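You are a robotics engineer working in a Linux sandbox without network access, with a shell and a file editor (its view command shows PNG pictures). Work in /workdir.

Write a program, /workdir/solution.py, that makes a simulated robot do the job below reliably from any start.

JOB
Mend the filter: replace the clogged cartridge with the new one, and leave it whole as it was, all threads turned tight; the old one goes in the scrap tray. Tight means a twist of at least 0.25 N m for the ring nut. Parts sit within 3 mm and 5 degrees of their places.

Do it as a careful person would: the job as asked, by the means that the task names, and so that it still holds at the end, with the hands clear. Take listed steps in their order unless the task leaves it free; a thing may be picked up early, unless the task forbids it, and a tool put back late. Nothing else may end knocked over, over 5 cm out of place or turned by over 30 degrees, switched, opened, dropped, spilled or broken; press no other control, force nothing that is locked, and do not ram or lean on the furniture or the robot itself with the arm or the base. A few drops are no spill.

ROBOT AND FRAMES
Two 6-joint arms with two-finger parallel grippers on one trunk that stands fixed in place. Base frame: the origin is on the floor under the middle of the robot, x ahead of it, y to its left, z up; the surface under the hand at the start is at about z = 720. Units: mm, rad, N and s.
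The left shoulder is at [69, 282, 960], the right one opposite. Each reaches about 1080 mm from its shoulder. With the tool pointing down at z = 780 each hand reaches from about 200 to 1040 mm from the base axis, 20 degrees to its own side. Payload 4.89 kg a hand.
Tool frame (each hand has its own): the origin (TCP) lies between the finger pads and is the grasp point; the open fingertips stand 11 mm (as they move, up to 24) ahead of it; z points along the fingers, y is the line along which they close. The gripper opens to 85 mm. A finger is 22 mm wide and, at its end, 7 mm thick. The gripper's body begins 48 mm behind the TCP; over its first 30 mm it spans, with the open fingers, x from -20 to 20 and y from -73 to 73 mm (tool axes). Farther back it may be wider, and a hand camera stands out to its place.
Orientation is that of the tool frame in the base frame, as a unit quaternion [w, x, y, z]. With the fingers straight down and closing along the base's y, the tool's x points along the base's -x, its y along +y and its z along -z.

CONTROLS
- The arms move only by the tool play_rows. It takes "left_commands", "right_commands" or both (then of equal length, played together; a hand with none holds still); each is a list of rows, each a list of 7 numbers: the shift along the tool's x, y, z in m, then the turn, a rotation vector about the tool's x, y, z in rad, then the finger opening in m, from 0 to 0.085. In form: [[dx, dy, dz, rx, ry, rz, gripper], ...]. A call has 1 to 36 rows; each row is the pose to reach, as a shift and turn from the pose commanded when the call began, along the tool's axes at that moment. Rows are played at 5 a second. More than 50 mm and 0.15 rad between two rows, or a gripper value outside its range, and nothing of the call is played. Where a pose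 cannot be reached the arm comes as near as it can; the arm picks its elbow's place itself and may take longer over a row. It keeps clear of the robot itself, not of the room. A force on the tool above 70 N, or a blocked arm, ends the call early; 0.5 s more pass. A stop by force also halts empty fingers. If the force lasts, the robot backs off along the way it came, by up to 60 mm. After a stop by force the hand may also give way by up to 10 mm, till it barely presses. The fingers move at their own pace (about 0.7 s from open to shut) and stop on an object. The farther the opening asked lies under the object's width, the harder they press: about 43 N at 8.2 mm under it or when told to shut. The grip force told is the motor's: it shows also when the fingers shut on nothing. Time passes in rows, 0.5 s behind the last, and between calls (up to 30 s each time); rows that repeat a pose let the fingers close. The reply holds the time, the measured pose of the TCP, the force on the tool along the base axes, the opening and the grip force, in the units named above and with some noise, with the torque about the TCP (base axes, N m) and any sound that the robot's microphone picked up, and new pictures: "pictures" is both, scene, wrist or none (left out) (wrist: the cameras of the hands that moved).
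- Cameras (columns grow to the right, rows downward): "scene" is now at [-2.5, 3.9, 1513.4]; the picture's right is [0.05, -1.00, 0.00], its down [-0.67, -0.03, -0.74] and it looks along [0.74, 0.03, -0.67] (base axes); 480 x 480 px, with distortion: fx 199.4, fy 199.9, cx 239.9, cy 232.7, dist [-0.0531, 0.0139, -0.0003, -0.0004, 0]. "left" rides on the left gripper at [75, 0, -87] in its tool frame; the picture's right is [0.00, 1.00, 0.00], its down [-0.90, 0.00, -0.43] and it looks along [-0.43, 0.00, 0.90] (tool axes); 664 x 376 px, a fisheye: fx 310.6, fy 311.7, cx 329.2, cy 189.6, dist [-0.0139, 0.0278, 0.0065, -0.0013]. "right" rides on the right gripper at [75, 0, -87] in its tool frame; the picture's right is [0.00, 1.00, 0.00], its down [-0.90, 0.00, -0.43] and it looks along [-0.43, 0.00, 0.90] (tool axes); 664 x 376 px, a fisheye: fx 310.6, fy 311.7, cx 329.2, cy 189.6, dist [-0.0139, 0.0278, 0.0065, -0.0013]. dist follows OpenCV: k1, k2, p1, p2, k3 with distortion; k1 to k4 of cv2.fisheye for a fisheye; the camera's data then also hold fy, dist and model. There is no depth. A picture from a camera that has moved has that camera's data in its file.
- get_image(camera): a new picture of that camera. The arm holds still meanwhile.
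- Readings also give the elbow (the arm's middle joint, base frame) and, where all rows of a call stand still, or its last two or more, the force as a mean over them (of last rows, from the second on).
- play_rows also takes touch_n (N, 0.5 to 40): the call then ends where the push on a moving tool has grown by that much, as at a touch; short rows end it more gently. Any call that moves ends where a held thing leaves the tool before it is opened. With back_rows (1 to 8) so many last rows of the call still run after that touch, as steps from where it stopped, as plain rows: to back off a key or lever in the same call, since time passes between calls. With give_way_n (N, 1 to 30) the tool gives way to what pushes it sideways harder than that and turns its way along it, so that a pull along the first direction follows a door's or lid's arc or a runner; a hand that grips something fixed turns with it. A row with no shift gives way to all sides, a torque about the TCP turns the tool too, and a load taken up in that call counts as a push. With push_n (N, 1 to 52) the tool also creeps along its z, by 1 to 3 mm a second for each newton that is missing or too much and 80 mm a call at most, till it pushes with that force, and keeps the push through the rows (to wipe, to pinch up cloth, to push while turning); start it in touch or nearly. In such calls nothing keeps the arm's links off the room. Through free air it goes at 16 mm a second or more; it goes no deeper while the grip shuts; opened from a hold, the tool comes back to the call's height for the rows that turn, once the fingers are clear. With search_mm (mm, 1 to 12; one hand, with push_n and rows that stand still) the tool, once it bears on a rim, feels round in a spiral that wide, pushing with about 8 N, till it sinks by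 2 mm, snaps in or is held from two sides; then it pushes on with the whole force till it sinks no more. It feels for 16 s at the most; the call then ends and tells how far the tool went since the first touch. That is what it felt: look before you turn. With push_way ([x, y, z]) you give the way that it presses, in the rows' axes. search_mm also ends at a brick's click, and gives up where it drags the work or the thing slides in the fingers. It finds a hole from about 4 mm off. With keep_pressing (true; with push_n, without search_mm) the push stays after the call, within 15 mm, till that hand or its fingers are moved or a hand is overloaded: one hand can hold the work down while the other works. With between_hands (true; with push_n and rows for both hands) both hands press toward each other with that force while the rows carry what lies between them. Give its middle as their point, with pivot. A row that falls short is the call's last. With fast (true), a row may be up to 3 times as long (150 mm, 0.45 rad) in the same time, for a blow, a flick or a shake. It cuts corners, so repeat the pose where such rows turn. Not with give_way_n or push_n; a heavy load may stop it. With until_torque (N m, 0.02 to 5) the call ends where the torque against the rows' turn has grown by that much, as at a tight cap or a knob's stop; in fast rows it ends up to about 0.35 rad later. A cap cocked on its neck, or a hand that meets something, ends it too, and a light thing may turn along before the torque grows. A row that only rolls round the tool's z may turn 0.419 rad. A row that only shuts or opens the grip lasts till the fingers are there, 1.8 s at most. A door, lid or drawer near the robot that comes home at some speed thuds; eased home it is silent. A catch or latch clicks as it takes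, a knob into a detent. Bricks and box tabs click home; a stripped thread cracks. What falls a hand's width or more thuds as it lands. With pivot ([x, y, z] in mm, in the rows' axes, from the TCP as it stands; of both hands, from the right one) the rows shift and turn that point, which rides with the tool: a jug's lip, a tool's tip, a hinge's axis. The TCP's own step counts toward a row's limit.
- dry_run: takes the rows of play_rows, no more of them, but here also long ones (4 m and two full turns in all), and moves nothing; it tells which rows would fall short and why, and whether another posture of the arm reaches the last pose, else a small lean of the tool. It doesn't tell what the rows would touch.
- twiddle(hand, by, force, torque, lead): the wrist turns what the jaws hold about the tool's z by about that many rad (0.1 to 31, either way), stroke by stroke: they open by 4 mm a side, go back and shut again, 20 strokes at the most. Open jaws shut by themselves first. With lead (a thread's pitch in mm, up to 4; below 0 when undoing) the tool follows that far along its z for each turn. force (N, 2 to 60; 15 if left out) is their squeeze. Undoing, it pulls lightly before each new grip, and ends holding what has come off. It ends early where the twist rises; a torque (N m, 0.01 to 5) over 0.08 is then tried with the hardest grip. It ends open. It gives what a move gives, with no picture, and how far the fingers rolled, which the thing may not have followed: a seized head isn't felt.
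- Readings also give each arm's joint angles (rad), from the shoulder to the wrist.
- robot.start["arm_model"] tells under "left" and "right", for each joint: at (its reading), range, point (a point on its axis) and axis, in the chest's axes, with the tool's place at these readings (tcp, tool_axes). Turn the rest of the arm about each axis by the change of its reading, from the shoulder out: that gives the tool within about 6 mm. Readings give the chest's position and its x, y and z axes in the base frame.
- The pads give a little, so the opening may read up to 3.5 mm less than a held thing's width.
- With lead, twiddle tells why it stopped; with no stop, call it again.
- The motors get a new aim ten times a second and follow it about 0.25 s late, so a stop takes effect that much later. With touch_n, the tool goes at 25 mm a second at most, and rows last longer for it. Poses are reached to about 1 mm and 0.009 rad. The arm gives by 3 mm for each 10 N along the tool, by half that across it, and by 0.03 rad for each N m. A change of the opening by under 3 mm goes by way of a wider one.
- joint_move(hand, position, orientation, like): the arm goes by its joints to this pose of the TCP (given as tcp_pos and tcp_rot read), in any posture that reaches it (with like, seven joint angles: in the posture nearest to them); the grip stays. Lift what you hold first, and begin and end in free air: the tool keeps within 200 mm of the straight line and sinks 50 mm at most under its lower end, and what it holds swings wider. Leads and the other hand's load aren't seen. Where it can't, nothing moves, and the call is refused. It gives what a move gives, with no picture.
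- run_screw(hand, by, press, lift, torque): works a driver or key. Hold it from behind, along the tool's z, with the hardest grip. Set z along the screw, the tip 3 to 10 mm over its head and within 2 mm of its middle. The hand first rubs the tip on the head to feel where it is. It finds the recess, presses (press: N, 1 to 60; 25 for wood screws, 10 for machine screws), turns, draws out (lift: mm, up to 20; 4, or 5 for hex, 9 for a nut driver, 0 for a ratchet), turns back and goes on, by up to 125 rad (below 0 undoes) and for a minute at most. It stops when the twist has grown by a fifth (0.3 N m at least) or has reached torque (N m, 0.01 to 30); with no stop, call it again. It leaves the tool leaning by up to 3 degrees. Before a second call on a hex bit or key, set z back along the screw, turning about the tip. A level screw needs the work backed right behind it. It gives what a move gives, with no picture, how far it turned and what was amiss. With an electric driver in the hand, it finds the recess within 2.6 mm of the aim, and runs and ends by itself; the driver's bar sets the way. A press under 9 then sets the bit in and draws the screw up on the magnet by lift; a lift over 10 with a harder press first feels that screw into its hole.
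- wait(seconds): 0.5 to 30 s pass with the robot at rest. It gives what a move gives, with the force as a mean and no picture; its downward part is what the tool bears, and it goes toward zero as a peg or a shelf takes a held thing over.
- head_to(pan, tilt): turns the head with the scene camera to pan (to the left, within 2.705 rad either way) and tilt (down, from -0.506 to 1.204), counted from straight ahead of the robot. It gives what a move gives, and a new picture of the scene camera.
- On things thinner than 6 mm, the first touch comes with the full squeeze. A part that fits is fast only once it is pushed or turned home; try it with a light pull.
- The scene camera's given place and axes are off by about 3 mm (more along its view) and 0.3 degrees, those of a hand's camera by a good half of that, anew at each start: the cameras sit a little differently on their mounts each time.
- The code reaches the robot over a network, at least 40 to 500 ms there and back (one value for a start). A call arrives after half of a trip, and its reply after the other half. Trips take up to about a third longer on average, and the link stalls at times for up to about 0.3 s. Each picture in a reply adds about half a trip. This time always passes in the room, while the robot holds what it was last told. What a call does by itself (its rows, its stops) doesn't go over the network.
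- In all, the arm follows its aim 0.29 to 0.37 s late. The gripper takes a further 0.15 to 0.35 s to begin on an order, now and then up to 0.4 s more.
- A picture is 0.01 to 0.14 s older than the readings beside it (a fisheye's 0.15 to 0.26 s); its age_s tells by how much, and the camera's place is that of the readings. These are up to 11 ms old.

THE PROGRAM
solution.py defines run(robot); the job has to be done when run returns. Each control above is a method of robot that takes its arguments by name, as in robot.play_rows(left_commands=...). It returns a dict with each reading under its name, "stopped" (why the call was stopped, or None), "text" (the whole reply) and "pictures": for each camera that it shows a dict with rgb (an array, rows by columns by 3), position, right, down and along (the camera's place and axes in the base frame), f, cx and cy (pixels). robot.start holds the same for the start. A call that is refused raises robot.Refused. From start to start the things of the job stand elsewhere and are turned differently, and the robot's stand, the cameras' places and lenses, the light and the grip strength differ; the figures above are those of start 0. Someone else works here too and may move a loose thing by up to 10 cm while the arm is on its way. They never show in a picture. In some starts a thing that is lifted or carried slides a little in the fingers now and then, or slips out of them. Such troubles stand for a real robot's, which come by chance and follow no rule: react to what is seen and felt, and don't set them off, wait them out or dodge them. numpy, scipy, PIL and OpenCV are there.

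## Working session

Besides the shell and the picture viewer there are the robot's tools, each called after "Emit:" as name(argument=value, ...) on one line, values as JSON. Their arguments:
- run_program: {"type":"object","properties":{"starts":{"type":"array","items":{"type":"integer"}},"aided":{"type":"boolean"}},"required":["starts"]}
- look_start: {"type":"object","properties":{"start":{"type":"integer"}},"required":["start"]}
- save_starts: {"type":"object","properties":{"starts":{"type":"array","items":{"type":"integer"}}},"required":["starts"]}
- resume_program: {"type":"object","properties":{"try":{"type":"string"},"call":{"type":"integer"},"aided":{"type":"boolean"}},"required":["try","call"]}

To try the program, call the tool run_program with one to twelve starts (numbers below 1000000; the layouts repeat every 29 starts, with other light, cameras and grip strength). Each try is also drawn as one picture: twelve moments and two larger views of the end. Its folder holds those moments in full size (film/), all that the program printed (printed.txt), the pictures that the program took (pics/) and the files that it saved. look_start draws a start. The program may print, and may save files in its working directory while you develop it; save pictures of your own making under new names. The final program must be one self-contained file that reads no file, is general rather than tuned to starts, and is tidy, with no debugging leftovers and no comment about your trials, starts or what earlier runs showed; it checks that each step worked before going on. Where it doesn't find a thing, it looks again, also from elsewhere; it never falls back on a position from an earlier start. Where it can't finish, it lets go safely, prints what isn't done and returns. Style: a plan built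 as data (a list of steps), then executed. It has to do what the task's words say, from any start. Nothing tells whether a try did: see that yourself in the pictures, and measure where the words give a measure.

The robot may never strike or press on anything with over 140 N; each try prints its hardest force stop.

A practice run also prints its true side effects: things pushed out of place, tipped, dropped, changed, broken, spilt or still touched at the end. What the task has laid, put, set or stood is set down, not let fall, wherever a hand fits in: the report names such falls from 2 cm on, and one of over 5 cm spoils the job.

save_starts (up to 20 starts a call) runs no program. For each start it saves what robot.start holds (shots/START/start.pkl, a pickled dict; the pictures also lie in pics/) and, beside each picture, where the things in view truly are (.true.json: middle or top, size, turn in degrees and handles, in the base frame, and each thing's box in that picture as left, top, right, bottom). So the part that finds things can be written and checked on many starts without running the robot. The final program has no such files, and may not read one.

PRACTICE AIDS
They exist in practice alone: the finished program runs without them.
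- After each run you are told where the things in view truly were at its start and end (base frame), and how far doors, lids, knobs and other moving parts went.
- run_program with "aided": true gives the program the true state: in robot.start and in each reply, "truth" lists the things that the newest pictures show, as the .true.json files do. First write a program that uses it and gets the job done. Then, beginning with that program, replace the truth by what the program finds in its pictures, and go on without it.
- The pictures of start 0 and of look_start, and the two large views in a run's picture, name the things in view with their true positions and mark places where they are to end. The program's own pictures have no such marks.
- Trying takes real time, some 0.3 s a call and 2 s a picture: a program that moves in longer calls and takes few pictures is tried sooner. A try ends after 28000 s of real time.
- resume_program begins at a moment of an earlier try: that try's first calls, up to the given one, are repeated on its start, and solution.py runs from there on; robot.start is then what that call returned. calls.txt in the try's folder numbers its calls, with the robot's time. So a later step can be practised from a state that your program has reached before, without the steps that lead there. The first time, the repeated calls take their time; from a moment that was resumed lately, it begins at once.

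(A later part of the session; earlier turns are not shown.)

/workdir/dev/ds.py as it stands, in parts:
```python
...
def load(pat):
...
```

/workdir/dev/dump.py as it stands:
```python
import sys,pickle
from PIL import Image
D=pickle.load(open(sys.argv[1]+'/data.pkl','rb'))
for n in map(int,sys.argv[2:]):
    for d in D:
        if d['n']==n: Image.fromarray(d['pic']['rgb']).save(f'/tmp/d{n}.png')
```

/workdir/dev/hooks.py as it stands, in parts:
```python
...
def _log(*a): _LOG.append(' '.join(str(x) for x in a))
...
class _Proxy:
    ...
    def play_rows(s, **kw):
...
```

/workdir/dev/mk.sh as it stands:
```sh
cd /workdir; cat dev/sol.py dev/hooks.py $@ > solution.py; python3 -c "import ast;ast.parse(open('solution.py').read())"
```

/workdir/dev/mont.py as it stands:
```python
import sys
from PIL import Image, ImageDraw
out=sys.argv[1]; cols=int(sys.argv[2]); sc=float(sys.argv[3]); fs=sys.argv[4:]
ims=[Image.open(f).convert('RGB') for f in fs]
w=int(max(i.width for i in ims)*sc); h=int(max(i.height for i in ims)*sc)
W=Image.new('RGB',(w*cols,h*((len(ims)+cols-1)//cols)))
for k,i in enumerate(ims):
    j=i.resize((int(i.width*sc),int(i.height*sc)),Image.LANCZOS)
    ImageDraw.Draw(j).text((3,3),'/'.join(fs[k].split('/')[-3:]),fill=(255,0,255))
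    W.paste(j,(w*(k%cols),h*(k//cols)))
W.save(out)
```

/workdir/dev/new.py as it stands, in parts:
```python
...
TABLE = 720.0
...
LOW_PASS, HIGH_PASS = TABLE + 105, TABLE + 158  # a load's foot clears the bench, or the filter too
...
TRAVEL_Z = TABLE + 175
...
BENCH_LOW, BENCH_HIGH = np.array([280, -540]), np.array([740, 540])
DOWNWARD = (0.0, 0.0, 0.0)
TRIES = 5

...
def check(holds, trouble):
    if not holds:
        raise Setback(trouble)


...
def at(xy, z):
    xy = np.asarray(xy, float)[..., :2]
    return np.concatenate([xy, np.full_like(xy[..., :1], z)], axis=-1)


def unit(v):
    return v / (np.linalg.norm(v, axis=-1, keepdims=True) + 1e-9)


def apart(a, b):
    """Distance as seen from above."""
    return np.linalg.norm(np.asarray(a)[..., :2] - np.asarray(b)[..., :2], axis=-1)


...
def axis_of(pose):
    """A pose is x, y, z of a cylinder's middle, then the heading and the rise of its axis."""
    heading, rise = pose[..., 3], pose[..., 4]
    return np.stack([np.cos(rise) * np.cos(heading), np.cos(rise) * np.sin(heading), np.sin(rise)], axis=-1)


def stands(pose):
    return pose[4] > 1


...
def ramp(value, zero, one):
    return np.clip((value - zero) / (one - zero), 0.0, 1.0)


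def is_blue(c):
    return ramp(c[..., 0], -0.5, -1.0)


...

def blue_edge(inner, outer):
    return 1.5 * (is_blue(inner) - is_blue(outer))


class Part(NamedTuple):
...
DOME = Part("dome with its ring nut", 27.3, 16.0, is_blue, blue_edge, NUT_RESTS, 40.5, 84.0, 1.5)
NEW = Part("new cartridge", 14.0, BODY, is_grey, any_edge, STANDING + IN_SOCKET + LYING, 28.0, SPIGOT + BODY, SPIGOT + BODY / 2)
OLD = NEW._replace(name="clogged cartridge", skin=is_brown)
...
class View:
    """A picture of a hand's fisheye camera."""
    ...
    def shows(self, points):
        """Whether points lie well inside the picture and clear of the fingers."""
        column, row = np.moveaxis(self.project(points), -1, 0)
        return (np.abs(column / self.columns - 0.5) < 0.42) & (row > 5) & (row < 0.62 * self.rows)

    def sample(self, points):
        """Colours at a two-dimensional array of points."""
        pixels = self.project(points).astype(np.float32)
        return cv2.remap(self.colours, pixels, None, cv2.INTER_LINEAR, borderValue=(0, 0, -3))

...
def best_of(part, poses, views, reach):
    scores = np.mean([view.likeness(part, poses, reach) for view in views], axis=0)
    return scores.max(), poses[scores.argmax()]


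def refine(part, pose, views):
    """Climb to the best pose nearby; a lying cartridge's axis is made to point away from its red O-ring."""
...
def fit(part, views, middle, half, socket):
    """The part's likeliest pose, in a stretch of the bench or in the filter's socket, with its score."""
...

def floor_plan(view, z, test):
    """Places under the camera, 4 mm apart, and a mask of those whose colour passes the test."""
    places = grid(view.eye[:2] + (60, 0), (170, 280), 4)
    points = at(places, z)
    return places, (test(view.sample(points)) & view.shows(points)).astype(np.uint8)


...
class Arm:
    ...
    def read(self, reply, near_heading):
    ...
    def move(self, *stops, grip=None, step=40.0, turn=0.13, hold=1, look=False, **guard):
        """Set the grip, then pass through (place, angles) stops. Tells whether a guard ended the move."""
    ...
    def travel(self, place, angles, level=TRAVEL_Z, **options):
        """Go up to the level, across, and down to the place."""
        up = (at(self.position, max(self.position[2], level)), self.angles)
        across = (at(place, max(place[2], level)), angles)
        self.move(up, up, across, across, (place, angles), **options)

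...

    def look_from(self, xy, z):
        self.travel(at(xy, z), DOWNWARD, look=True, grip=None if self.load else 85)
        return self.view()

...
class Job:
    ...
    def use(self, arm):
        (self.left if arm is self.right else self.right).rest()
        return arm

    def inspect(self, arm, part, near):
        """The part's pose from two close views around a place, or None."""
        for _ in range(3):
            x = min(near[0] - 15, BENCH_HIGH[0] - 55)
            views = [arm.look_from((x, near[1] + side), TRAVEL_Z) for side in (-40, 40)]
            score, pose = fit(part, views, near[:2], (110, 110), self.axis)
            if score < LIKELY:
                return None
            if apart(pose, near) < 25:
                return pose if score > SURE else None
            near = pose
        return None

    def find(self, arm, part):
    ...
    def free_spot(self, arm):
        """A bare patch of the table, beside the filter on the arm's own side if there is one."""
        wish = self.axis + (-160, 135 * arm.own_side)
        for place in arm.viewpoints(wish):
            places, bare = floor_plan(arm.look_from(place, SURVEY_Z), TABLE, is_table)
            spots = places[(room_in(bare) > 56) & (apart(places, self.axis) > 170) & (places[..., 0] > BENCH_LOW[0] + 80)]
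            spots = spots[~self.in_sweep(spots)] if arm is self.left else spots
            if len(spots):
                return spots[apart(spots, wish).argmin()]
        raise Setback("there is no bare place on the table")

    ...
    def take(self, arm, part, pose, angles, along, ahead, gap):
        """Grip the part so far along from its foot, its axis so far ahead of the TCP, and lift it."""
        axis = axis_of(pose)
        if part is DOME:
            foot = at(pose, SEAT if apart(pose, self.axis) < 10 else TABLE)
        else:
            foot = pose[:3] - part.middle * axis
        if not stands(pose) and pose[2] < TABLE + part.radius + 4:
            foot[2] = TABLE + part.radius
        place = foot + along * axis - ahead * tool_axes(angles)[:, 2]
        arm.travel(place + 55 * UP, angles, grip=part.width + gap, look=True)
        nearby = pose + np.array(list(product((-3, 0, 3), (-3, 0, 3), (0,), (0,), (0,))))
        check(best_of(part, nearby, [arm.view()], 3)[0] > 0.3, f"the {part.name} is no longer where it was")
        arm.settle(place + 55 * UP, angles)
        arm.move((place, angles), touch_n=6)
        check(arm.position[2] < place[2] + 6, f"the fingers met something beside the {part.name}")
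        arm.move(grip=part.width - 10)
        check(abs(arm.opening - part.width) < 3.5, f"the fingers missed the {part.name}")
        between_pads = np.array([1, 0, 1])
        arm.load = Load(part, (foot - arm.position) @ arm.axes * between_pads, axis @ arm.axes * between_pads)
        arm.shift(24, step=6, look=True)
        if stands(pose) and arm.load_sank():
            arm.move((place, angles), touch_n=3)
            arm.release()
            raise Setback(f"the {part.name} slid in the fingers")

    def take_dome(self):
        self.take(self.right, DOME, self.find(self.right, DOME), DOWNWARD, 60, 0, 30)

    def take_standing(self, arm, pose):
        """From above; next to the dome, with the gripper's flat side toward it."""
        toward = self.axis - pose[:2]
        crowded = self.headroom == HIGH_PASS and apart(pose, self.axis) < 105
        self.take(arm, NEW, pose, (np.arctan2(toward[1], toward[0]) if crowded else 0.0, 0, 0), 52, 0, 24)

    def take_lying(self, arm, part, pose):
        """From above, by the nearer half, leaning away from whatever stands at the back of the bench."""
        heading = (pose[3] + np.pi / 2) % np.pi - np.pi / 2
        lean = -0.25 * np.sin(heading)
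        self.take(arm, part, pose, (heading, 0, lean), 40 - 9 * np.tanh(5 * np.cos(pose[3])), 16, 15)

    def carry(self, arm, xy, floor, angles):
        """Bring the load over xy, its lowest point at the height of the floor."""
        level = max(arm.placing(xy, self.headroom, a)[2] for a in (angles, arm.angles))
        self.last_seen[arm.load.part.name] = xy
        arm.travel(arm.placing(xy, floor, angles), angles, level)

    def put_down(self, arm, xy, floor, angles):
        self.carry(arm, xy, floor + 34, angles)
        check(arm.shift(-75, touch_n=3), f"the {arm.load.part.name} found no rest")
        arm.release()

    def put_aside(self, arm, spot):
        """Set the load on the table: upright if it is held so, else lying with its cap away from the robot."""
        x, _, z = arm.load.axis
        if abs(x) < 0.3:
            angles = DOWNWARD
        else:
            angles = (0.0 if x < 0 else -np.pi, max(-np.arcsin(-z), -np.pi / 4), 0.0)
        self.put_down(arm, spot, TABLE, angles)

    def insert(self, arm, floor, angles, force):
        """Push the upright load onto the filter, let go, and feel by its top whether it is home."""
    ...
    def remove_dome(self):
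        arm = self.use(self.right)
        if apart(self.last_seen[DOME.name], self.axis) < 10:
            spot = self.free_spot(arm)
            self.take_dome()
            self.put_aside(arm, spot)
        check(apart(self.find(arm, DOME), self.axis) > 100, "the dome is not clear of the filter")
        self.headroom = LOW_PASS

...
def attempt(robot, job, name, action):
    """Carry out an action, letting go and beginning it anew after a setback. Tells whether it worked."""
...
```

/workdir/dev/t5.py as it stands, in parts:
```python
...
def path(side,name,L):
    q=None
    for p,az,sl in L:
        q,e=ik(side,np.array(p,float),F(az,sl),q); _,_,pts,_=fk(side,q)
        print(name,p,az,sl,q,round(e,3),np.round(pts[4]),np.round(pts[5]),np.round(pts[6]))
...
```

```bash
cd /workdir; python3 - <<'E'
s=open('dev/new.py').read()
def rep(a,b):
    global s
    assert s.count(a)==1,(a,s.count(a))
    s=s.replace(a,b)
rep('''def stands(pose):
''','''def nearest_ahead(heading):
    """The heading or its opposite, whichever points away from the robot."""
    return (heading + np.pi / 2) % np.pi - np.pi / 2


def stands(pose):
''')
rep('''def blue_edge(inner, outer):
''','''def dark_edge(inner, outer):
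    return np.tanh((outer - inner)[..., 2] / 0.35)


def blue_edge(inner, outer):
''')
rep('''NEW = Part("new cartridge"''','''NUT = DOME._replace(width=2 * DOME.radius)
MOUTH = DOME._replace(radius=18.5, length=1.0, skin=lambda c: 1 - is_blue(c) / 2, edge=dark_edge)
NEW = Part("new cartridge"''')
rep('''def floor_plan(view, z, test):''','''def mouth_score(view, nut, heading):
    """How well the open end of a toppled dome shows on that side of its nut; it is always the raised end."""
    reaches, turns, rises = np.array(list(product(range(0, 66, 2), (-0.2, -0.1, 0, 0.1, 0.2), (0, 0.1, 0.2)))).T
    poses = np.column_stack([np.tile(nut[:3], (len(reaches), 1)), heading + turns, rises + reaches / 150])
    poses[:, :3] += reaches[:, None] * axis_of(poses)
    return best_of(MOUTH, poses, [view], 3)[0]


def floor_plan(view, z, test):''')
rep('''    def look_from(self, xy, z):
        self.travel(at(xy, z), DOWNWARD, look=True''','''    def look_from(self, xy, z, heading=0.0):
        self.travel(at(np.minimum(xy, BENCH_HIGH - 55), z), (heading, 0, 0), look=True''')
rep('''            x = min(near[0] - 15, BENCH_HIGH[0] - 55)
            views = [arm.look_from((x, near[1] + side), TRAVEL_Z) for side in (-40, 40)]
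''','''            views = [arm.look_from(near[:2] + (-15, side), TRAVEL_Z) for side in (-40, 40)]
''')
rep("at(np.minimum(xy, BENCH_HIGH - 55), z)","np.array([min(xy[0], BENCH_HIGH[0] - 55), xy[1], z])")
rep('''        if part is DOME:
            foot = at(pose''','''        if part is DOME and stands(pose):
            foot = at(pose''')
rep('''        if not stands(pose) and pose[2] < TABLE + part.radius + 4:''','''        if not stands(pose) and pose[2] < TABLE + part.radius + 4:''')
rep('''    def take_dome(self):
        self.take(self.right, DOME, self.find(self.right, DOME), DOWNWARD, 60, 0, 30)
''','''    def take_dome(self):
        pose = self.find(self.right, DOME)
        if not stands(pose):
            self.stand_dome()
            pose = self.find(self.right, DOME)
            check(stands(pose), "the dome did not stay upright")
        self.take(self.right, DOME, pose, DOWNWARD, 60, 0, 30)

    def find_toppled_dome(self):
        """The pose of its nut, the axis pointing to the dome's top: the mouth is looked for from both ends."""
        arm = self.right
        pose, mouths = self.find(arm, DOME), []
        across = nearest_ahead(pose[3] + np.pi / 2)
        for end in (pose[3], pose[3] + np.pi):
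            place = pose[:2] + 130 * np.array([np.cos(end), np.sin(end)])
            mouths.append(mouth_score(arm.look_from(place, TRAVEL_Z, across), pose, end))
        if mouths[0] > mouths[1]:
            pose[3:] = pose[3] + np.pi, -pose[4]
        pose[4] = min(pose[4], 0)
        return pose

    def stand_dome(self):
        """Hang a toppled dome head down in its nut so that the nut slides home, lay it straight, and stand it up."""
        arm = self.right
        spot = self.free_spot(arm)
        pose = self.find_toppled_dome()
        self.take(arm, NUT, pose, (nearest_ahead(pose[3]), 0, 0), NUT.middle, 8, 22)
        self.carry(arm, spot, HIGH_PASS, DOWNWARD)
        arm.move((arm.position, (0, 1.0 * np.sign(arm.load.axis[0]), 0)), hold=4)
        self.put_aside(arm, spot)
        pose = self.find(arm, DOME)
        pose[3:] = nearest_ahead(pose[3]), -0.12
        check(abs(pose[3]) < 0.5, "the dome rolled askew")
        self.take(arm, DOME, pose, (pose[3], -np.pi / 4, 0), 56, 10, 20)
        self.put_down(arm, spot, TABLE, (0, np.pi / 4 - pose[4], 0))
''')
rep('''        heading = (pose[3] + np.pi / 2) % np.pi - np.pi / 2
''','''        heading = nearest_ahead(pose[3])
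''')
rep('''            angles = (0.0 if x < 0 else -np.pi, max(-np.arcsin(-z), -np.pi / 4), 0.0)
''','''            slant = np.clip(-np.sign(x) * np.arcsin(z), -np.pi / 4, np.pi / 4)
            angles = (0.0 if x < 0 else -np.pi * arm.own_side, slant, 0.0)
''')
rep('''        if apart(self.last_seen[DOME.name], self.axis) < 10:
''','''        if apart(self.last_seen[DOME.name], self.axis) < CLEAR:
''')
rep('''self.axis) > 100, "the dome is not clear''','''self.axis) >= CLEAR, "the dome is not clear''')
rep('''(apart(places, self.axis) > 170)''','''(apart(places, self.axis) > CLEAR + 10)''')
rep('''DOWNWARD = (0.0, 0.0, 0.0)
''','''CLEAR = 160.0  # what stands this far from the filter is out of the hands' way
DOWNWARD = (0.0, 0.0, 0.0)
''')
open('dev/new.py','w').write(s)
E
cat > dev/e4.py <<'E'

_ms = mouth_score
def mouth_score(*a):
    s = _ms(*a); _log('    MOUTH', f'{s:.2f}', f'{a[2]:.2f}'); return s
def _run(robot):
    job = Job(robot); arm = job.right
    T = {x['name']: x for x in robot.start['truth']}
    arm.look_from((480, -20), 1000); T.update({x['name']: x for x in arm.reply['truth']})
    job.axis = np.array(T['new cartridge']['centre'][:2]); job.turned = 0
    job.last_seen[DOME.name] = job.axis
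    print(attempt(robot, job, 'refit', Job.refit_dome))
E
sed -i 's#dev/sol.py#dev/new.py#' dev/mk.sh; sh dev/mk.sh dev/e4.py; for r in runs/02[1-6]_*; do echo $r; tail -1 $r/calls.txt; done
```

```text
runs/021_start118
169 460.5 s play_rows
runs/022_start120
150 446.8 s play_rows
runs/023_start121
143 414.4 s play_rows
runs/024_start122
148 444.5 s play_rows
runs/025_start126
155 440.5 s play_rows
runs/026_start129
131 383.8 s play_rows
```

Emit:
resume_program(try="022_start120", call=150, aided=true)

```text
start 120: the program ran to its end; ended at 885 s after 141 calls; force stops 0; side effects: none; picture: runs/027_start120/film.png
truly, at the start (base frame, mm): filter dome middle [632.0, 85.0, 812.0], turned -90.0 degrees; new cartridge middle [485.0, 425.0, 754.0], turned -165.0 degrees; ring nut middle [632.0, 85.0, 769.0], turned -90.0 degrees; scrap tray top [557.0, -195.0, 724.0], turned -90.0 degrees; scrap tray middle [557.0, -195.0, 735.0], turned -90.0 degrees; cartridge rack middle [567.0, 355.0, 732.0], turned -90.0 degrees; brass stem middle [532.0, -400.0, 759.0], turned -90.0 degrees; air coupling middle [582.0, -400.0, 757.0], turned -90.0 degrees; brass stem middle [482.0, -400.0, 759.0], turned -90.0 degrees; brass stem middle [432.0, -400.0, 759.0], turned -90.0 degrees; yellow lead plug middle [494.0, 619.0, 727.0], turned -146.0 degrees; exhaust silencer middle [582.0, -450.0, 758.0], turned -90.0 degrees; brass stem middle [532.0, -450.0, 759.0], turned -90.0 degrees; black hose plug middle [444.0, 619.0, 727.0], turned -146.0 degrees; brass stem middle [482.0, -450.0, 759.0], turned -90.0 degrees; stem rack middle [507.0, -425.0, 733.0], turned -90.0 degrees
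truly, at the end (base frame, mm): filter dome middle [703.0, -4.0, 741.0], turned 99.0 degrees; new cartridge middle [632.0, 85.0, 801.0], turned -165.0 degrees; ring nut middle [471.0, -51.0, 748.0], turned -90.0 degrees; clogged cartridge middle [561.0, -201.0, 738.0], turned -93.0 degrees; scrap tray top [556.0, -207.0, 724.0], turned -95.0 degrees; scrap tray middle [556.0, -207.0, 735.0], turned -95.0 degrees; cartridge rack middle [567.0, 355.0, 732.0], turned -90.0 degrees; black hose plug middle [444.0, 619.0, 727.0], turned -146.0 degrees; blue hose plug middle [394.0, 619.0, 727.0], turned -146.0 degrees; yellow lead plug middle [494.0, 619.0, 727.0], turned -146.0 degrees; filter leaflet middle [882.0, 81.0, 853.0], turned -91.0 degrees; stem rack middle [507.0, -425.0, 733.0], turned -90.0 degrees
refit: the fingers missed the dome with its ring nut
refit: the fingers missed the dome with its ring nut
refit: the fingers missed the dome with its ring nut
refit: the fingers missed the dome with its ring nut
refit: the fingers missed the dome with its ring nut
False
```

Emit:
resume_program(try="024_start122", call=148, aided=true)

```text
start 122: the program ran to its end; ended at 525 s after 28 calls; force stops 0; side effects: none; picture: runs/028_start122/film.png
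truly, at the start (base frame, mm): filter dome middle [632.0, 85.0, 812.0], turned -90.0 degrees; new cartridge middle [479.0, 370.0, 754.0], turned -158.0 degrees; ring nut middle [632.0, 85.0, 769.0], turned -90.0 degrees; scrap tray top [557.0, -195.0, 724.0], turned -90.0 degrees; cartridge rack middle [567.0, 355.0, 732.0], turned -90.0 degrees; scrap tray middle [557.0, -195.0, 735.0], turned -90.0 degrees; filter leaflet middle [869.0, 167.0, 853.0], turned -89.0 degrees
truly, at the end (base frame, mm): filter dome middle [632.0, 85.0, 812.0], turned -86.0 degrees; new cartridge middle [632.0, 85.0, 801.0], turned -159.0 degrees; ring nut middle [632.0, 85.0, 777.0], turned -42.0 degrees; clogged cartridge middle [565.0, -191.0, 738.0], turned -89.0 degrees; scrap tray top [557.0, -195.0, 724.0], turned -90.0 degrees; filter leaflet middle [869.0, 167.0, 853.0], turned -89.0 degrees; cartridge rack middle [567.0, 355.0, 732.0], turned -90.0 degrees; scrap tray middle [557.0, -195.0, 735.0], turned -90.0 degrees; black hose plug middle [444.0, 619.0, 727.0], turned -146.0 degrees; blue hose plug middle [394.0, 619.0, 727.0], turned -146.0 degrees; yellow lead plug middle [494.0, 619.0, 727.0], turned -146.0 degrees
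True
```

```bash
cd /workdir; head -48 runs/027_start120/log.txt | cut -c1-210; echo; cat runs/028_start122/log.txt | cut -c1-190 | head -62
```

```text
1 [449] r _run/look_from (477.5,-21.1,995.6) (-0.00,-0.01,0.00) F(-0.2,0.2,-0.1) Mz 0.02 op 85.2 0.0 
STEP refit errs (0.0,0.0,0.0) (0.0,0.0,0.0) turned 0.00
2 [452] r inspect/look_from (617.0,44.1,895.9) (0.00,-0.00,-0.00) F(-0.3,-1.0,0.3) Mz 0.02 op 85.2 0.1 
3 [455] r inspect/look_from (617.6,126.0,895.1) (0.00,-0.00,-0.00) F(0.7,0.7,0.3) Mz 0.0 op 85.2 0.0 
    FIT dome with its ring nut 2 1.00 (539.50,41.00,741.00,-0.05,-0.10) err (-0.5,-1.0,-6.0)
4 [459] r inspect/look_from (524.1,0.4,895.4) (-0.00,0.01,-0.00) F(-0.5,-0.6,0.2) Mz 0.0 op 85.2 0.1 
5 [461] r inspect/look_from (525.5,80.0,894.4) (-0.00,-0.00,0.01) F(-0.1,-0.4,0.4) Mz -0.01 op 85.2 0.1 
    FIT dome with its ring nut 2 0.88 (540.25,41.50,740.25,3.09,0.06) err (0.2,-0.5,-6.8)
6 [465] r free_spot/look_from (472.4,-49.9,960.0) (0.00,-0.00,-0.00) F(0.9,0.0,0.5) Mz 0.02 op 85.2 0.0 
7 [468] r inspect/look_from (524.4,0.7,897.7) (-0.00,0.00,0.00) F(0.2,-0.1,0.3) Mz 0.02 op 85.2 0.1 
8 [470] r inspect/look_from (522.7,82.7,895.2) (-0.00,-0.00,-0.00) F(0.3,-0.9,-0.1) Mz 0.0 op 85.2 0.0 
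    FIT dome with its ring nut 2 0.87 (540.50,41.50,740.25,3.11,0.05) err (0.5,-0.5,-6.8)
9 [476] r find_toppled_dome/look_from (411.0,45.6,893.4) (1.54,-0.00,0.00) F(0.1,0.5,0.3) Mz -0.02 op 85.2 0.0 
    MOUTH 0.35 3.11
10 [479] r find_toppled_dome/look_from (670.0,36.8,896.8) (1.54,0.00,-0.00) F(-0.5,-0.2,0.5) Mz -0.01 op 85.2 0.2 
    MOUTH 0.41 6.25
11 [485] r stand_dome/take (541.4,42.7,806.3) (-0.03,-0.00,0.00) F(-1.2,-1.2,0.2) Mz -0.01 op 77.0 0.2 
    HOVER dome with its ring nut 0.93 (3.0,0.0)
12 [486] r take/settle (539.7,42.3,810.8) (-0.03,-0.00,0.00) F(0.0,0.1,0.3) Mz 0.01 op 77.0 0.1 
13 [488] r take/settle (541.3,40.4,811.0) (-0.03,0.01,-0.00) F(0.1,0.9,1.1) Mz -0.01 op 77.0 0.1 
14 [489] r take/settle (539.7,41.2,811.0) (-0.02,-0.00,0.00) F(0.6,-0.2,0.0) Mz -0.03 op 77.0 0.1 
15 [492] r stand_dome/take (542.8,41.2,755.9) (-0.04,-0.00,-0.01) F(-0.3,0.5,-0.5) Mz 0.02 op 77.0 0.1 
16 [494] r stand_dome/take (542.8,41.2,756.1) (-0.04,-0.00,-0.01) F(0.3,-0.6,1.1) Mz 0.0 op 54.6 42.0 
17 [496] r stand_dome/take (541.6,41.1,780.4) (-0.04,-0.00,-0.01) F(0.9,0.1,-2.5) Mz -0.01 op 54.6 42.7 
       filter dome [529.0, 42.0, 768.0] -91.0 77 in tool (12.7,0.5,12.4)
       ring nut [539.0, 41.0, 772.0] -92.0 90 in tool (2.6,-0.2,8.4)
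18 [499] r stand_dome/carry (513.2,-49.7,913.3) (0.00,0.01,-0.00) F(-0.4,0.4,-2.7) Mz 0.0 op 54.6 42.5 
       filter dome [501.0, -50.0, 901.0] -88.0 77 in tool (12.1,-0.3,12.4)
       ring nut [511.0, -50.0, 905.0] -90.0 90 in tool (2.2,-0.3,8.3)
19 [503] r take_dome/stand_dome (512.8,-49.3,912.4) (-0.01,-1.00,0.01) F(-0.4,1.2,0.1) Mz 0.01 op 54.6 41.8 ['heard: thud']
       CHANGED filter dome [501.0, -50.0, 901.0] [694.0, -59.0, 741.0] -99.0 92
       ring nut [519.0, -49.0, 906.0] -38.0 33 in tool (2.0,0.3,8.7)
       CHANGED clogged cartridge [562.0, -198.0, 738.0] [561.0, -201.0, 738.0] -93.0 90
       CHANGED scrap tray [557.0, -195.0, 735.0] [556.0, -207.0, 735.0] -95.0 0
20 [508] r put_down/carry (448.7,-49.9,913.8) (2.41,-0.23,0.00) F(-0.9,-0.2,0.8) Mz -0.01 op 54.6 42.8 
       CHANGED filter dome [694.0, -59.0, 741.0] [703.0, -4.0, 741.0] 99.0 92
       ring nut [449.0, -50.0, 905.0] 67.0 77 in tool (2.3,-0.2,8.5)
21 [511] r put_down/carry (430.9,-51.6,790.1) (-3.14,0.01,0.00) F(-0.7,0.2,-0.3) Mz 0.02 op 54.6 41.9 
       ring nut [434.0, -51.0, 781.0] 90.0 90 in tool (3.0,-0.6,9.1)
22 [514] r put_aside/put_down (431.5,-51.4,756.2) (-3.14,0.01,0.00) F(-0.8,0.4,0.3) Mz -0.01 op 54.6 42.2 ['stopped in row 2 (right hand): the force on the tool changed by as much as was asked; the commanded po
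       ring nut [434.0, -51.0, 748.0] 90.0 90 in tool (2.5,-0.4,8.2)
23 [516] r put_down/release (431.5,-51.4,756.1) (-3.14,0.01,0.00) F(-0.4,-0.1,0.6) Mz 0.05 op 76.8 0.1 
24 [518] r put_down/release (429.5,-48.6,894.7) (-3.14,0.01,0.00) F(0.3,0.4,-0.5) Mz 0.0 op 76.8 0.1 
25 [523] r inspect/look_from (448.3,-81.9,894.7) (0.75,0.00,0.01) F(-0.7,0.5,0.4) Mz 0.0 op 84.6 0.2 
26 [526] r inspect/look_from (455.7,-91.9,894.7) (0.01,0.00,0.00) F(-0.5,0.8,0.0) Mz -0.01 op 84.6 0.0 
27 [529] r inspect/look_from (453.2,-8.9,896.2) (0.00,0.00,0.00) F(0.1,0.6,0.7) Mz 0.0 op 84.6 0.0 
    FIT dome with its ring nut 2 1.08 (434.30,-51.95,740.75,0.00,-0.04) err (0.3,-0.9,-6.2)
28 [532] r inspect/look_from (419.5,-92.3,894.6) (-0.01,-0.00,0.00) F(0.3,-0.7,0.6) Mz -0.02 op 84.6 0.1 

1 [446] r _run/look_from (482.5,-20.7,996.7) (-0.00,0.00,-0.00) F(-0.3,-0.1,-0.1) Mz 0.02 op 85.1 0.0 
STEP refit errs (0.0,0.0,0.0) (0.0,0.0,0.0) turned 0.00
2 [450] r inspect/look_from (614.9,46.6,896.5) (0.00,-0.00,0.00) F(0.2,0.7,0.1) Mz 0.03 op 85.1 0.0 
3 [452] r inspect/look_from (615.3,123.1,895.5) (0.00,-0.00,0.00) F(0.3,-0.3,-0.3) Mz -0.05 op 85.1 0.0 
    FIT dome with its ring nut 2 0.00 (511.75,-35.25,719.25,0.00,1.57) err (83.8,-48.2,-9.8)
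4 [457] r find/look_from (614.2,-158.5,962.6) (-0.01,0.00,-0.00) F(-0.8,0.3,-0.1) Mz 0.01 op 85.1 0.1 
    FIT dome with its ring nut 1 0.05 (601.50,-408.25,749.25,4.25,-0.75) err (173.5,-421.2,20.2)
5 [461] r find/look_from (466.5,-298.7,956.9) (-0.00,0.00,0.00) F(0.6,-0.1,-1.0) Mz -0.01 op 85.1 0.0 
    FIT dome with its ring nut 1 0.09 (590.50,-432.00,745.25,-0.18,-0.80) err (162.5,-445.0,16.2)
6 [465] r find/look_from (621.4,-379.9,961.9) (0.01,-0.00,-0.00) F(1.2,0.2,-0.2) Mz -0.05 op 85.1 0.0 
    FIT dome with its ring nut 1 0.03 (613.50,-406.00,719.25,0.00,1.57) err (185.5,-419.0,-9.8)
7 [469] r find/look_from (467.9,-59.3,959.7) (0.01,0.00,0.00) F(0.6,0.2,-0.8) Mz -0.02 op 85.1 0.0 
    FIT dome with its ring nut 1 0.80 (427.25,12.00,730.75,0.00,1.57) err (-0.8,-1.0,1.8)
8 [473] r inspect/look_from (414.4,-29.1,895.0) (-0.00,0.00,0.00) F(-0.3,-0.4,-0.9) Mz -0.02 op 85.1 0.1 
9 [476] r inspect/look_from (411.9,52.7,894.7) (-0.00,0.00,0.00) F(-0.3,0.8,0.6) Mz -0.03 op 85.1 0.0 
    FIT dome with its ring nut 2 0.88 (426.75,10.25,736.00,0.00,1.57) err (-1.2,-2.8,7.0)
10 [480] r take_dome/take (427.2,11.0,833.9) (0.00,0.00,0.00) F(-1.0,-0.1,0.1) Mz 0.03 op 70.2 0.1 
    HOVER dome with its ring nut 1.01 (0.0,0.0)
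11 [483] r take_dome/take (427.9,10.6,778.9) (0.01,0.00,0.00) F(0.5,-0.1,0.3) Mz -0.04 op 70.2 0.0 
12 [485] r take_dome/take (428.0,10.8,779.3) (-0.00,-0.00,0.00) F(0.3,0.8,1.7) Mz -0.02 op 40.0 29.8 
13 [487] r take_dome/take (428.0,9.4,804.6) (-0.00,0.00,0.00) F(0.0,-0.4,-2.4) Mz -0.01 op 40.0 29.5 
       filter dome [429.0, 9.0, 787.0] -87.0 0 in tool (-1.0,-0.4,17.6)
       ring nut [428.0, 10.0, 745.0] -45.0 0 in tool (0.0,0.6,59.6)
    SLIDE dome with its ring nut 0.49 (0.0,0.0,2.0) err (-1.4,-0.6,3.8)
14 [491] r insert/carry (631.0,84.9,939.1) (0.00,-0.00,-0.00) F(0.3,-0.1,-2.1) Mz -0.01 op 40.0 30.0 
       filter dome [632.0, 85.0, 922.0] -86.0 0 in tool (-0.9,0.1,17.1)
       ring nut [632.0, 86.0, 879.0] -44.0 0 in tool (-0.8,1.1,60.1)
15 [493] r insert/settle (634.6,84.7,939.2) (-0.00,0.00,-0.00) F(0.3,0.2,-3.0) Mz -0.02 op 40.0 29.7 
       filter dome [635.0, 85.0, 922.0] -87.0 0 in tool (-0.5,0.4,17.2)
       ring nut [635.0, 85.0, 879.0] -45.0 0 in tool (-0.6,0.5,60.2)
16 [494] r insert/settle (632.7,84.4,937.7) (0.01,-0.00,0.01) F(-0.4,1.2,-2.3) Mz -0.04 op 40.0 29.8 
       filter dome [633.0, 84.0, 920.0] -86.0 0 in tool (-0.3,-0.5,17.7)
       ring nut [633.0, 86.0, 878.0] -44.0 0 in tool (-0.2,1.2,59.7)
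17 [498] r refit_dome/insert (632.8,86.4,883.9) (-0.00,-0.00,-0.00) F(-1.1,0.0,-2.5) Mz 0.02 op 40.0 29.5 
       filter dome [634.0, 86.0, 866.0] -87.0 0 in tool (-1.1,-0.4,17.9)
       new cartridge [632.0, 85.0, 801.0] -159.0 0 in tool (1.1,-1.2,82.9)
       ring nut [633.0, 87.0, 824.0] -45.0 0 in tool (0.0,0.7,59.9)
18 [499] r insert/settle (633.7,84.5,882.3) (0.01,0.01,-0.00) F(-0.1,0.0,-2.4) Mz -0.02 op 40.0 29.2 
       filter dome [634.0, 85.0, 865.0] -86.0 0 in tool (-0.4,0.6,17.3)
       new cartridge [632.0, 85.0, 801.0] -159.0 0 in tool (1.2,0.8,81.3)
       ring nut [634.0, 85.0, 822.0] -44.0 0 in tool (-0.7,0.7,60.3)
19 [502] r refit_dome/insert (633.8,84.6,848.4) (-0.00,0.00,0.01) F(0.1,0.0,-2.4) Mz -0.02 op 40.0 30.1 
       filter dome [634.0, 85.0, 831.0] -87.0 0 in tool (-0.2,0.3,17.4)
       new cartridge [632.0, 85.0, 801.0] -159.0 0 in tool (1.8,0.1,47.4)
       ring nut [634.0, 86.0, 788.0] -45.0 0 in tool (-0.2,1.0,60.4)
20 [510] r refit_dome/insert (631.4,83.4,830.1) (-0.01,-0.01,0.02) F(1.8,1.1,-1.9) Mz -0.03 op 39.7 30.1 ['stopped in row 2 (right hand): it sank and bears again, or is held from two sides; 
       filter dome [632.0, 84.0, 813.0] -86.0 1 in tool (-0.4,0.2,17.1)
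       new cartridge [632.0, 85.0, 801.0] -159.0 0 in tool (-0.2,1.0,29.1)
       ring nut [632.0, 85.0, 777.0] -42.0 0 in tool (0.0,0.4,53.1)
21 [512] r insert/release (631.3,83.5,830.3) (-0.01,-0.01,0.02) F(0.5,0.3,-0.3) Mz -0.02 op 62.6 0.1 
22 [513] r insert/release (632.5,81.7,891.8) (-0.01,-0.01,0.02) F(-0.1,0.9,0.6) Mz -0.03 op 62.6 0.0 
23 [516] r refit_dome/insert (631.6,86.1,896.3) (-0.00,0.00,0.00) F(0.2,-0.2,-0.1) Mz 0.02 op 2.7 0.1 
24 [518] r insert/settle (632.0,86.0,894.3) (0.01,-0.00,-0.01) F(-0.2,0.9,-0.2) Mz -0.02 op 2.7 0.0 
25 [519] r insert/settle (631.2,84.8,894.5) (-0.00,0.00,0.00) F(-0.8,-0.4,-0.5) Mz -0.01 op 2.7 0.1 
26 [521] r refit_dome/insert (633.2,85.1,877.9) (-0.00,0.00,0.00) F(-0.5,0.4,0.9) Mz 0.0 op 2.7 0.0 ['stopped in row 2 (right hand): the force on the tool changed by as much as was asked; th
27 [523] r refit_dome/insert (633.1,84.9,877.6) (-0.00,-0.01,0.00) F(-1.9,-1.4,11.2) Mz 0.03 op 0.0 23.6 
28 [524] r refit_dome/insert (633.3,85.1,880.5) (-0.00,-0.00,-0.00) F(-0.3,0.3,-0.3) Mz 0.0 op 1.9 0.0 ['stopped in row 1 (right hand): the held thing left the tool; the commanded pose is no
```

```bash
cd /workdir; python3 - <<'E'
import pickle
D=pickle.load(open('runs/027_start120/data.pkl','rb'))
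for t in D[4]['truth']:
    if t['name'] in('filter dome','ring nut'): print(t)
E
python3 dev/dump.py runs/027_start120 7 8 9 10 11 17; python3 dev/mont.py /tmp/m.png 2 1.3 /tmp/d{7,8,9,10,11,17}.png
```

```text
{'name': 'filter dome', 'centre': [533.0, 42.0, 746.0], 'size': [45.0, 45.0, 84.0], 'yaw': -93.0, 'tilt': 86, 'foot_top_z': [716.0, 775.0]}
{'name': 'ring nut', 'centre': [540.0, 42.0, 747.0], 'size': [56.0, 56.0, 19.0], 'yaw': -92.0, 'tilt': 90, 'foot_top_z': [709.0, 786.0]}
```

View /tmp/m.png

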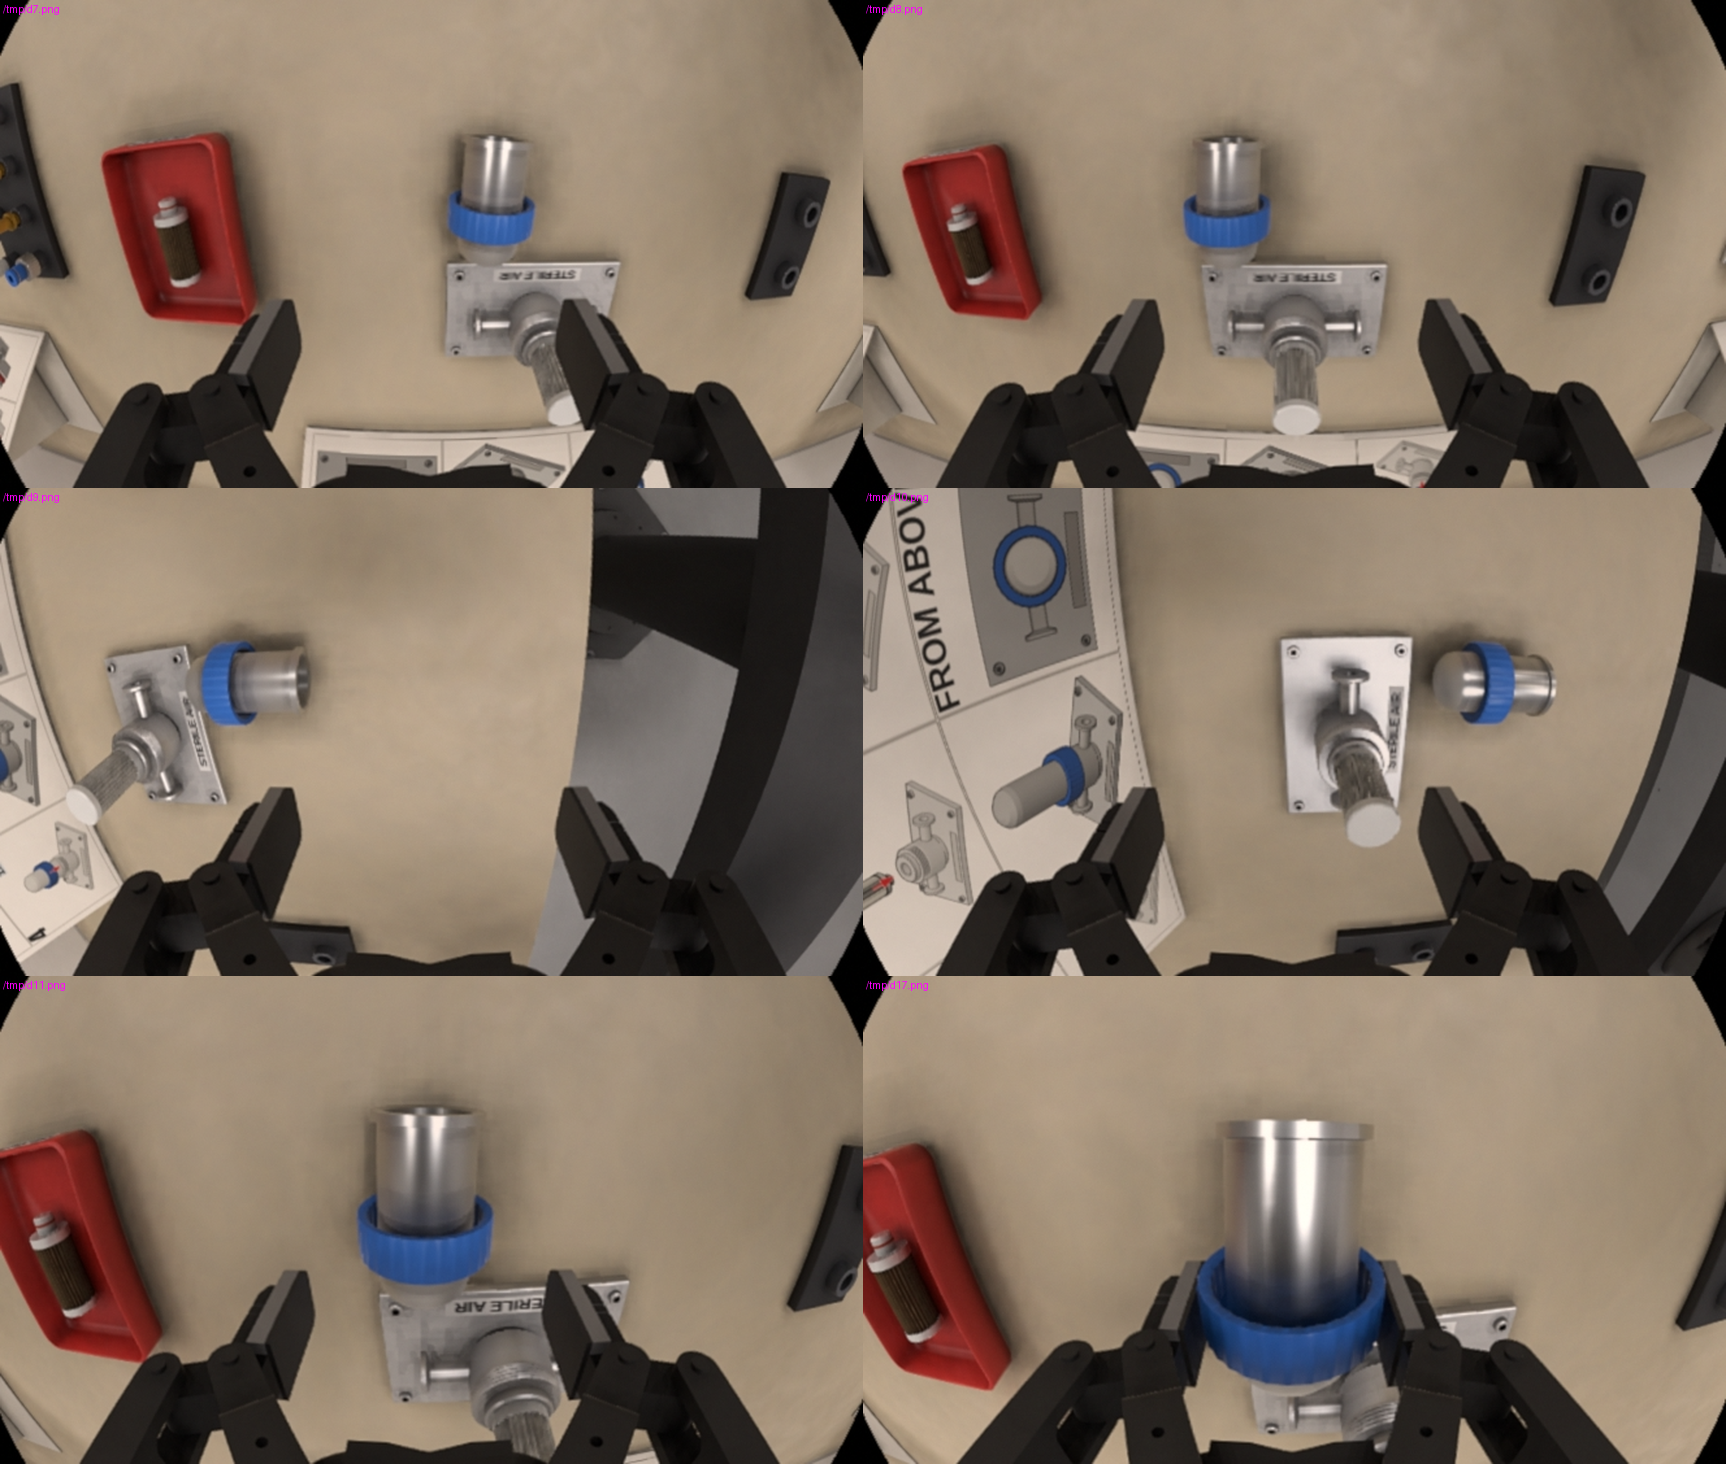

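```bash
cd /workdir; cat > dev/t10.py <<'E'
import sys,pickle,time
sys.path.insert(0,'dev')
from new import *
np.set_printoptions(suppress=True,linewidth=200)
TOP={'021_start118':.46,'022_start120':.64,'023_start121':-1.18,'024_start122':-2.40,'025_start126':1.57,'026_start129':.2,'027_start120':0}
def feats(v,pose):
    ax=axis_of(pose); sight=pose[:3]-v.eye
    if ax@sight>0: ax=-ax
    side=unit(np.cross(sight,ax)); away=np.cross(ax,side)
    a=np.linspace(-1.75,1.75,29)
    ring=np.sin(a)[:,None]*side-np.cos(a)[:,None]*away
    pts=pose[:3]+8*ax+np.array([19,20.5,22,23.5])[:,None,None]*ring
    c=v.sample(pts)
    skin=v.sample(pose[:3]+27.3*ring[None,6:-6])
    L=c[...,2]-np.median(skin[...,2])
    blue=is_blue(c)
    return ax,np.degrees(np.arcsin(-ax@unit(sight))),[np.percentile(L,10),np.mean(L.min(axis=0)),blue[2:].mean(),(blue*ramp(L,-.8,-.4))[2:].mean()]
R=[]
for r,top in TOP.items():
    D=pickle.load(open('runs/'+r+'/data.pkl','rb'))
    if r.startswith('027'): D=[d for d in D if d['n'] in(4,5,9,10,11)]
    else: D=[d for d in D if d['tag'] in('inspect','more','survey')]
    T={t['name']:t for d in D for t in d['truth']}
    c=np.array(T['ring nut']['centre'])
    vs=[View(d['pic'],d['err']) for d in D]
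    s,p0=fit(DOME,vs[:2],c[:2],(30,30),c[:2])
    for d,v in zip(D,vs):
        if not v.shows(c[None])[0]: continue
        s,p=refine(DOME,p0,[v])
        ax,ob,f=feats(v,p)
        if ob>8 and s>.5: R.append(('TOP ' if ax[:2]@[np.cos(top),np.sin(top)]>0 else 'foot',round(ob),r[:3],round(s,2),np.round(f,2)))
for x in sorted(R,key=lambda x:x[:2]): print(*x)
E
python3 dev/t10.py
```

```text
TOP  11 024 0.89 [-0.12 -0.03  0.99  0.99]
TOP  18 025 0.86 [-0.33 -0.21  0.91  0.91]
TOP  21 025 0.89 [-0.4  -0.33  0.85  0.85]
TOP  23 024 0.97 [-0.24 -0.11  0.94  0.94]
TOP  24 024 0.98 [-0.29 -0.17  0.96  0.96]
TOP  26 027 0.86 [-0.69 -0.67  0.84  0.62]
TOP  27 024 0.96 [-0.36 -0.25  0.94  0.94]
foot 10 021 0.92 [-0.11 -0.    0.96  0.96]
foot 10 025 0.95 [-0.06 -0.01  0.97  0.97]
foot 11 021 0.87 [-0.2  -0.08  0.93  0.93]
foot 11 025 0.86 [-0.    0.04  1.    1.  ]
foot 18 021 0.78 [-0.42 -0.3   0.74  0.73]
foot 18 026 0.92 [-0.27 -0.09  0.82  0.81]
foot 22 026 0.84 [-0.35 -0.2   0.82  0.81]
foot 23 021 0.85 [-0.4  -0.25  0.73  0.72]
foot 24 025 0.89 [-0.46 -0.31  0.72  0.71]
foot 25 027 0.93 [-0.6  -0.33  0.76  0.73]
foot 25 027 0.89 [-0.5  -0.29  0.76  0.73]
foot 27 021 0.87 [-0.38 -0.28  0.65  0.64]
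foot 27 026 0.95 [-0.53 -0.38  0.74  0.71]
foot 28 026 0.95 [-0.46 -0.34  0.79  0.76]
foot 30 021 0.88 [-0.35 -0.25  0.67  0.66]
foot 30 027 1.05 [-0.7  -0.63  0.63  0.58]
foot 32 023 1.0 [-0.64 -0.42  0.82  0.74]
foot 33 027 0.96 [-0.66 -0.53  0.71  0.66]
foot 36 026 1.03 [-0.6  -0.53  0.73  0.69]
foot 38 022 0.94 [-0.47 -0.36  0.78  0.76]
foot 39 022 1.0 [-0.58 -0.38  0.61  0.61]
foot 39 026 1.02 [-0.58 -0.51  0.74  0.7 ]
foot 39 026 1.0 [-0.59 -0.51  0.69  0.67]
foot 43 023 1.02 [-0.77 -0.6   0.72  0.6 ]
foot 46 023 0.92 [-0.66 -0.57  0.73  0.67]
foot 46 026 1.03 [-0.63 -0.57  0.68  0.64]
foot 48 026 1.03 [-0.62 -0.54  0.74  0.7 ]
foot 51 026 1.03 [-0.61 -0.49  0.67  0.63]
foot 52 023 1.01 [-0.74 -0.58  0.5   0.39]
foot 53 022 1.03 [-0.57 -0.47  0.77  0.74]
foot 53 023 1.02 [-0.78 -0.6   0.53  0.36]
foot 56 023 1.03 [-0.61 -0.51  0.82  0.74]
foot 60 023 1.05 [-0.68 -0.56  0.81  0.73]
foot 66 022 0.96 [-0.56 -0.4   0.84  0.8 ]
foot 68 023 0.96 [-0.75 -0.54  0.37  0.12]
foot 71 022 0.92 [-0.62 -0.46  0.72  0.65]
foot 71 023 0.95 [-0.6  -0.49  0.66  0.46]
foot 72 022 0.86 [-0.66 -0.49  0.3   0.18]
foot 72 022 0.89 [-0.69 -0.49  0.73  0.6 ]
foot 72 023 0.97 [-0.74 -0.63  0.81  0.63]
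foot 75 022 0.87 [-0.65 -0.54  0.57  0.42]
foot 79 022 0.93 [-0.5  -0.33  0.91  0.88]
foot 81 022 0.99 [-0.41 -0.23  0.92  0.91]
```

```bash
cd /workdir; python3 - <<'E'
s=open('dev/new.py').read()
def rep(a,b):
    global s
    assert s.count(a)==1,(a,s.count(a))
    s=s.replace(a,b)
rep('''    def look_from(self, xy, z, heading=0.0):''','''    def look_from(self, xy, z, angles=DOWNWARD):''')
rep("xy[1], z]), (heading, 0, 0), look","xy[1], z]), angles, look")
rep('''        across = nearest_ahead(pose[3] + np.pi / 2)
        for end in (pose[3], pose[3] + np.pi):
            place = pose[:2] + 130 * np.array([np.cos(end), np.sin(end)])
            mouths.append(mouth_score(arm.look_from(place, TRAVEL_Z, across), pose, end))
''','''        for end in (pose[3], pose[3] + np.pi):
            heading = np.clip((end - 0.3) % (2 * np.pi) + 0.3 - np.pi, -2.3, 2.9)
            view = arm.look_from(pose[:2] - 55 * np.array([np.cos(heading), np.sin(heading)]), TABLE + 150, (heading, 0.7, 0))
            mouths.append(mouth_score(view, pose, end))
''')
rep('''(0, 0.1, 0.2)))).T''','''np.arange(-0.2, 0.6, 0.1)))).T''')
rep("heading + turns, rises + reaches / 150]","heading + turns, rises]")
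open('dev/new.py','w').write(s)
E
cat > dev/e5.py <<'E'

_ms = mouth_score
def mouth_score(*a):
    s = _ms(*a); _log('    MOUTH', f'{s:.2f}', f'{a[2]:.2f}'); _DATA[-1].update(nut=a[1].copy(), end=a[2], score=s); return s
def _run(robot):
    job = Job(robot); arm = job.right; job.use(arm)
    rng = np.random.default_rng(int(robot.start['time'] * 10) + SEED)
    arm.look_from((480, -20), 1000)
    job.axis = np.array(_T['new cartridge']['centre'][:2]); job.turned = 0
    job.last_seen[DOME.name] = np.array(_T['ring nut']['centre'][:2])
    for k in range(N):
        if not attempt(robot, job, 'take', Job.take_dome): return
        a = rng.uniform(0, 2 * np.pi); d = np.array([np.cos(a), np.sin(a), 0])
        mid = at(job.axis + (-215, -40), TABLE + 60 + rng.choice([60, 105, 158]))
        ang = (0, rng.uniform(-.5, .5), rng.uniform(-.5, .5))
        arm.move((at(arm.position, mid[2]), arm.angles), (mid - 80 * d, ang))
        rows = [[*(rng.uniform(15, 30) * 0 + 22 * (k + 1) * d) @ arm.axes / 1000, 0, 0, 0, 0.0305 if k < 1 else 0.05] for k in range(6)]
        arm.load = None; arm.grip = 50
        arm.reply = robot.play_rows(right_commands=np.array(rows).tolist()); arm.read(arm.reply, 0)
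        arm.look_from(mid[:2], 1000); arm.look_from(mid[:2], 1000)
        job.last_seen[DOME.name] = np.array(_T['ring nut']['centre'][:2])
        msg = str([(_T[n]['centre'], _T[n]['tilt']) for n in ('ring nut', 'filter dome')])
        print(k, msg); _log('DROP', k, msg)
TRIES = 2; N = 8; SEED = 1
E
sh dev/mk.sh dev/e5.py
```

```text
(no output)
```

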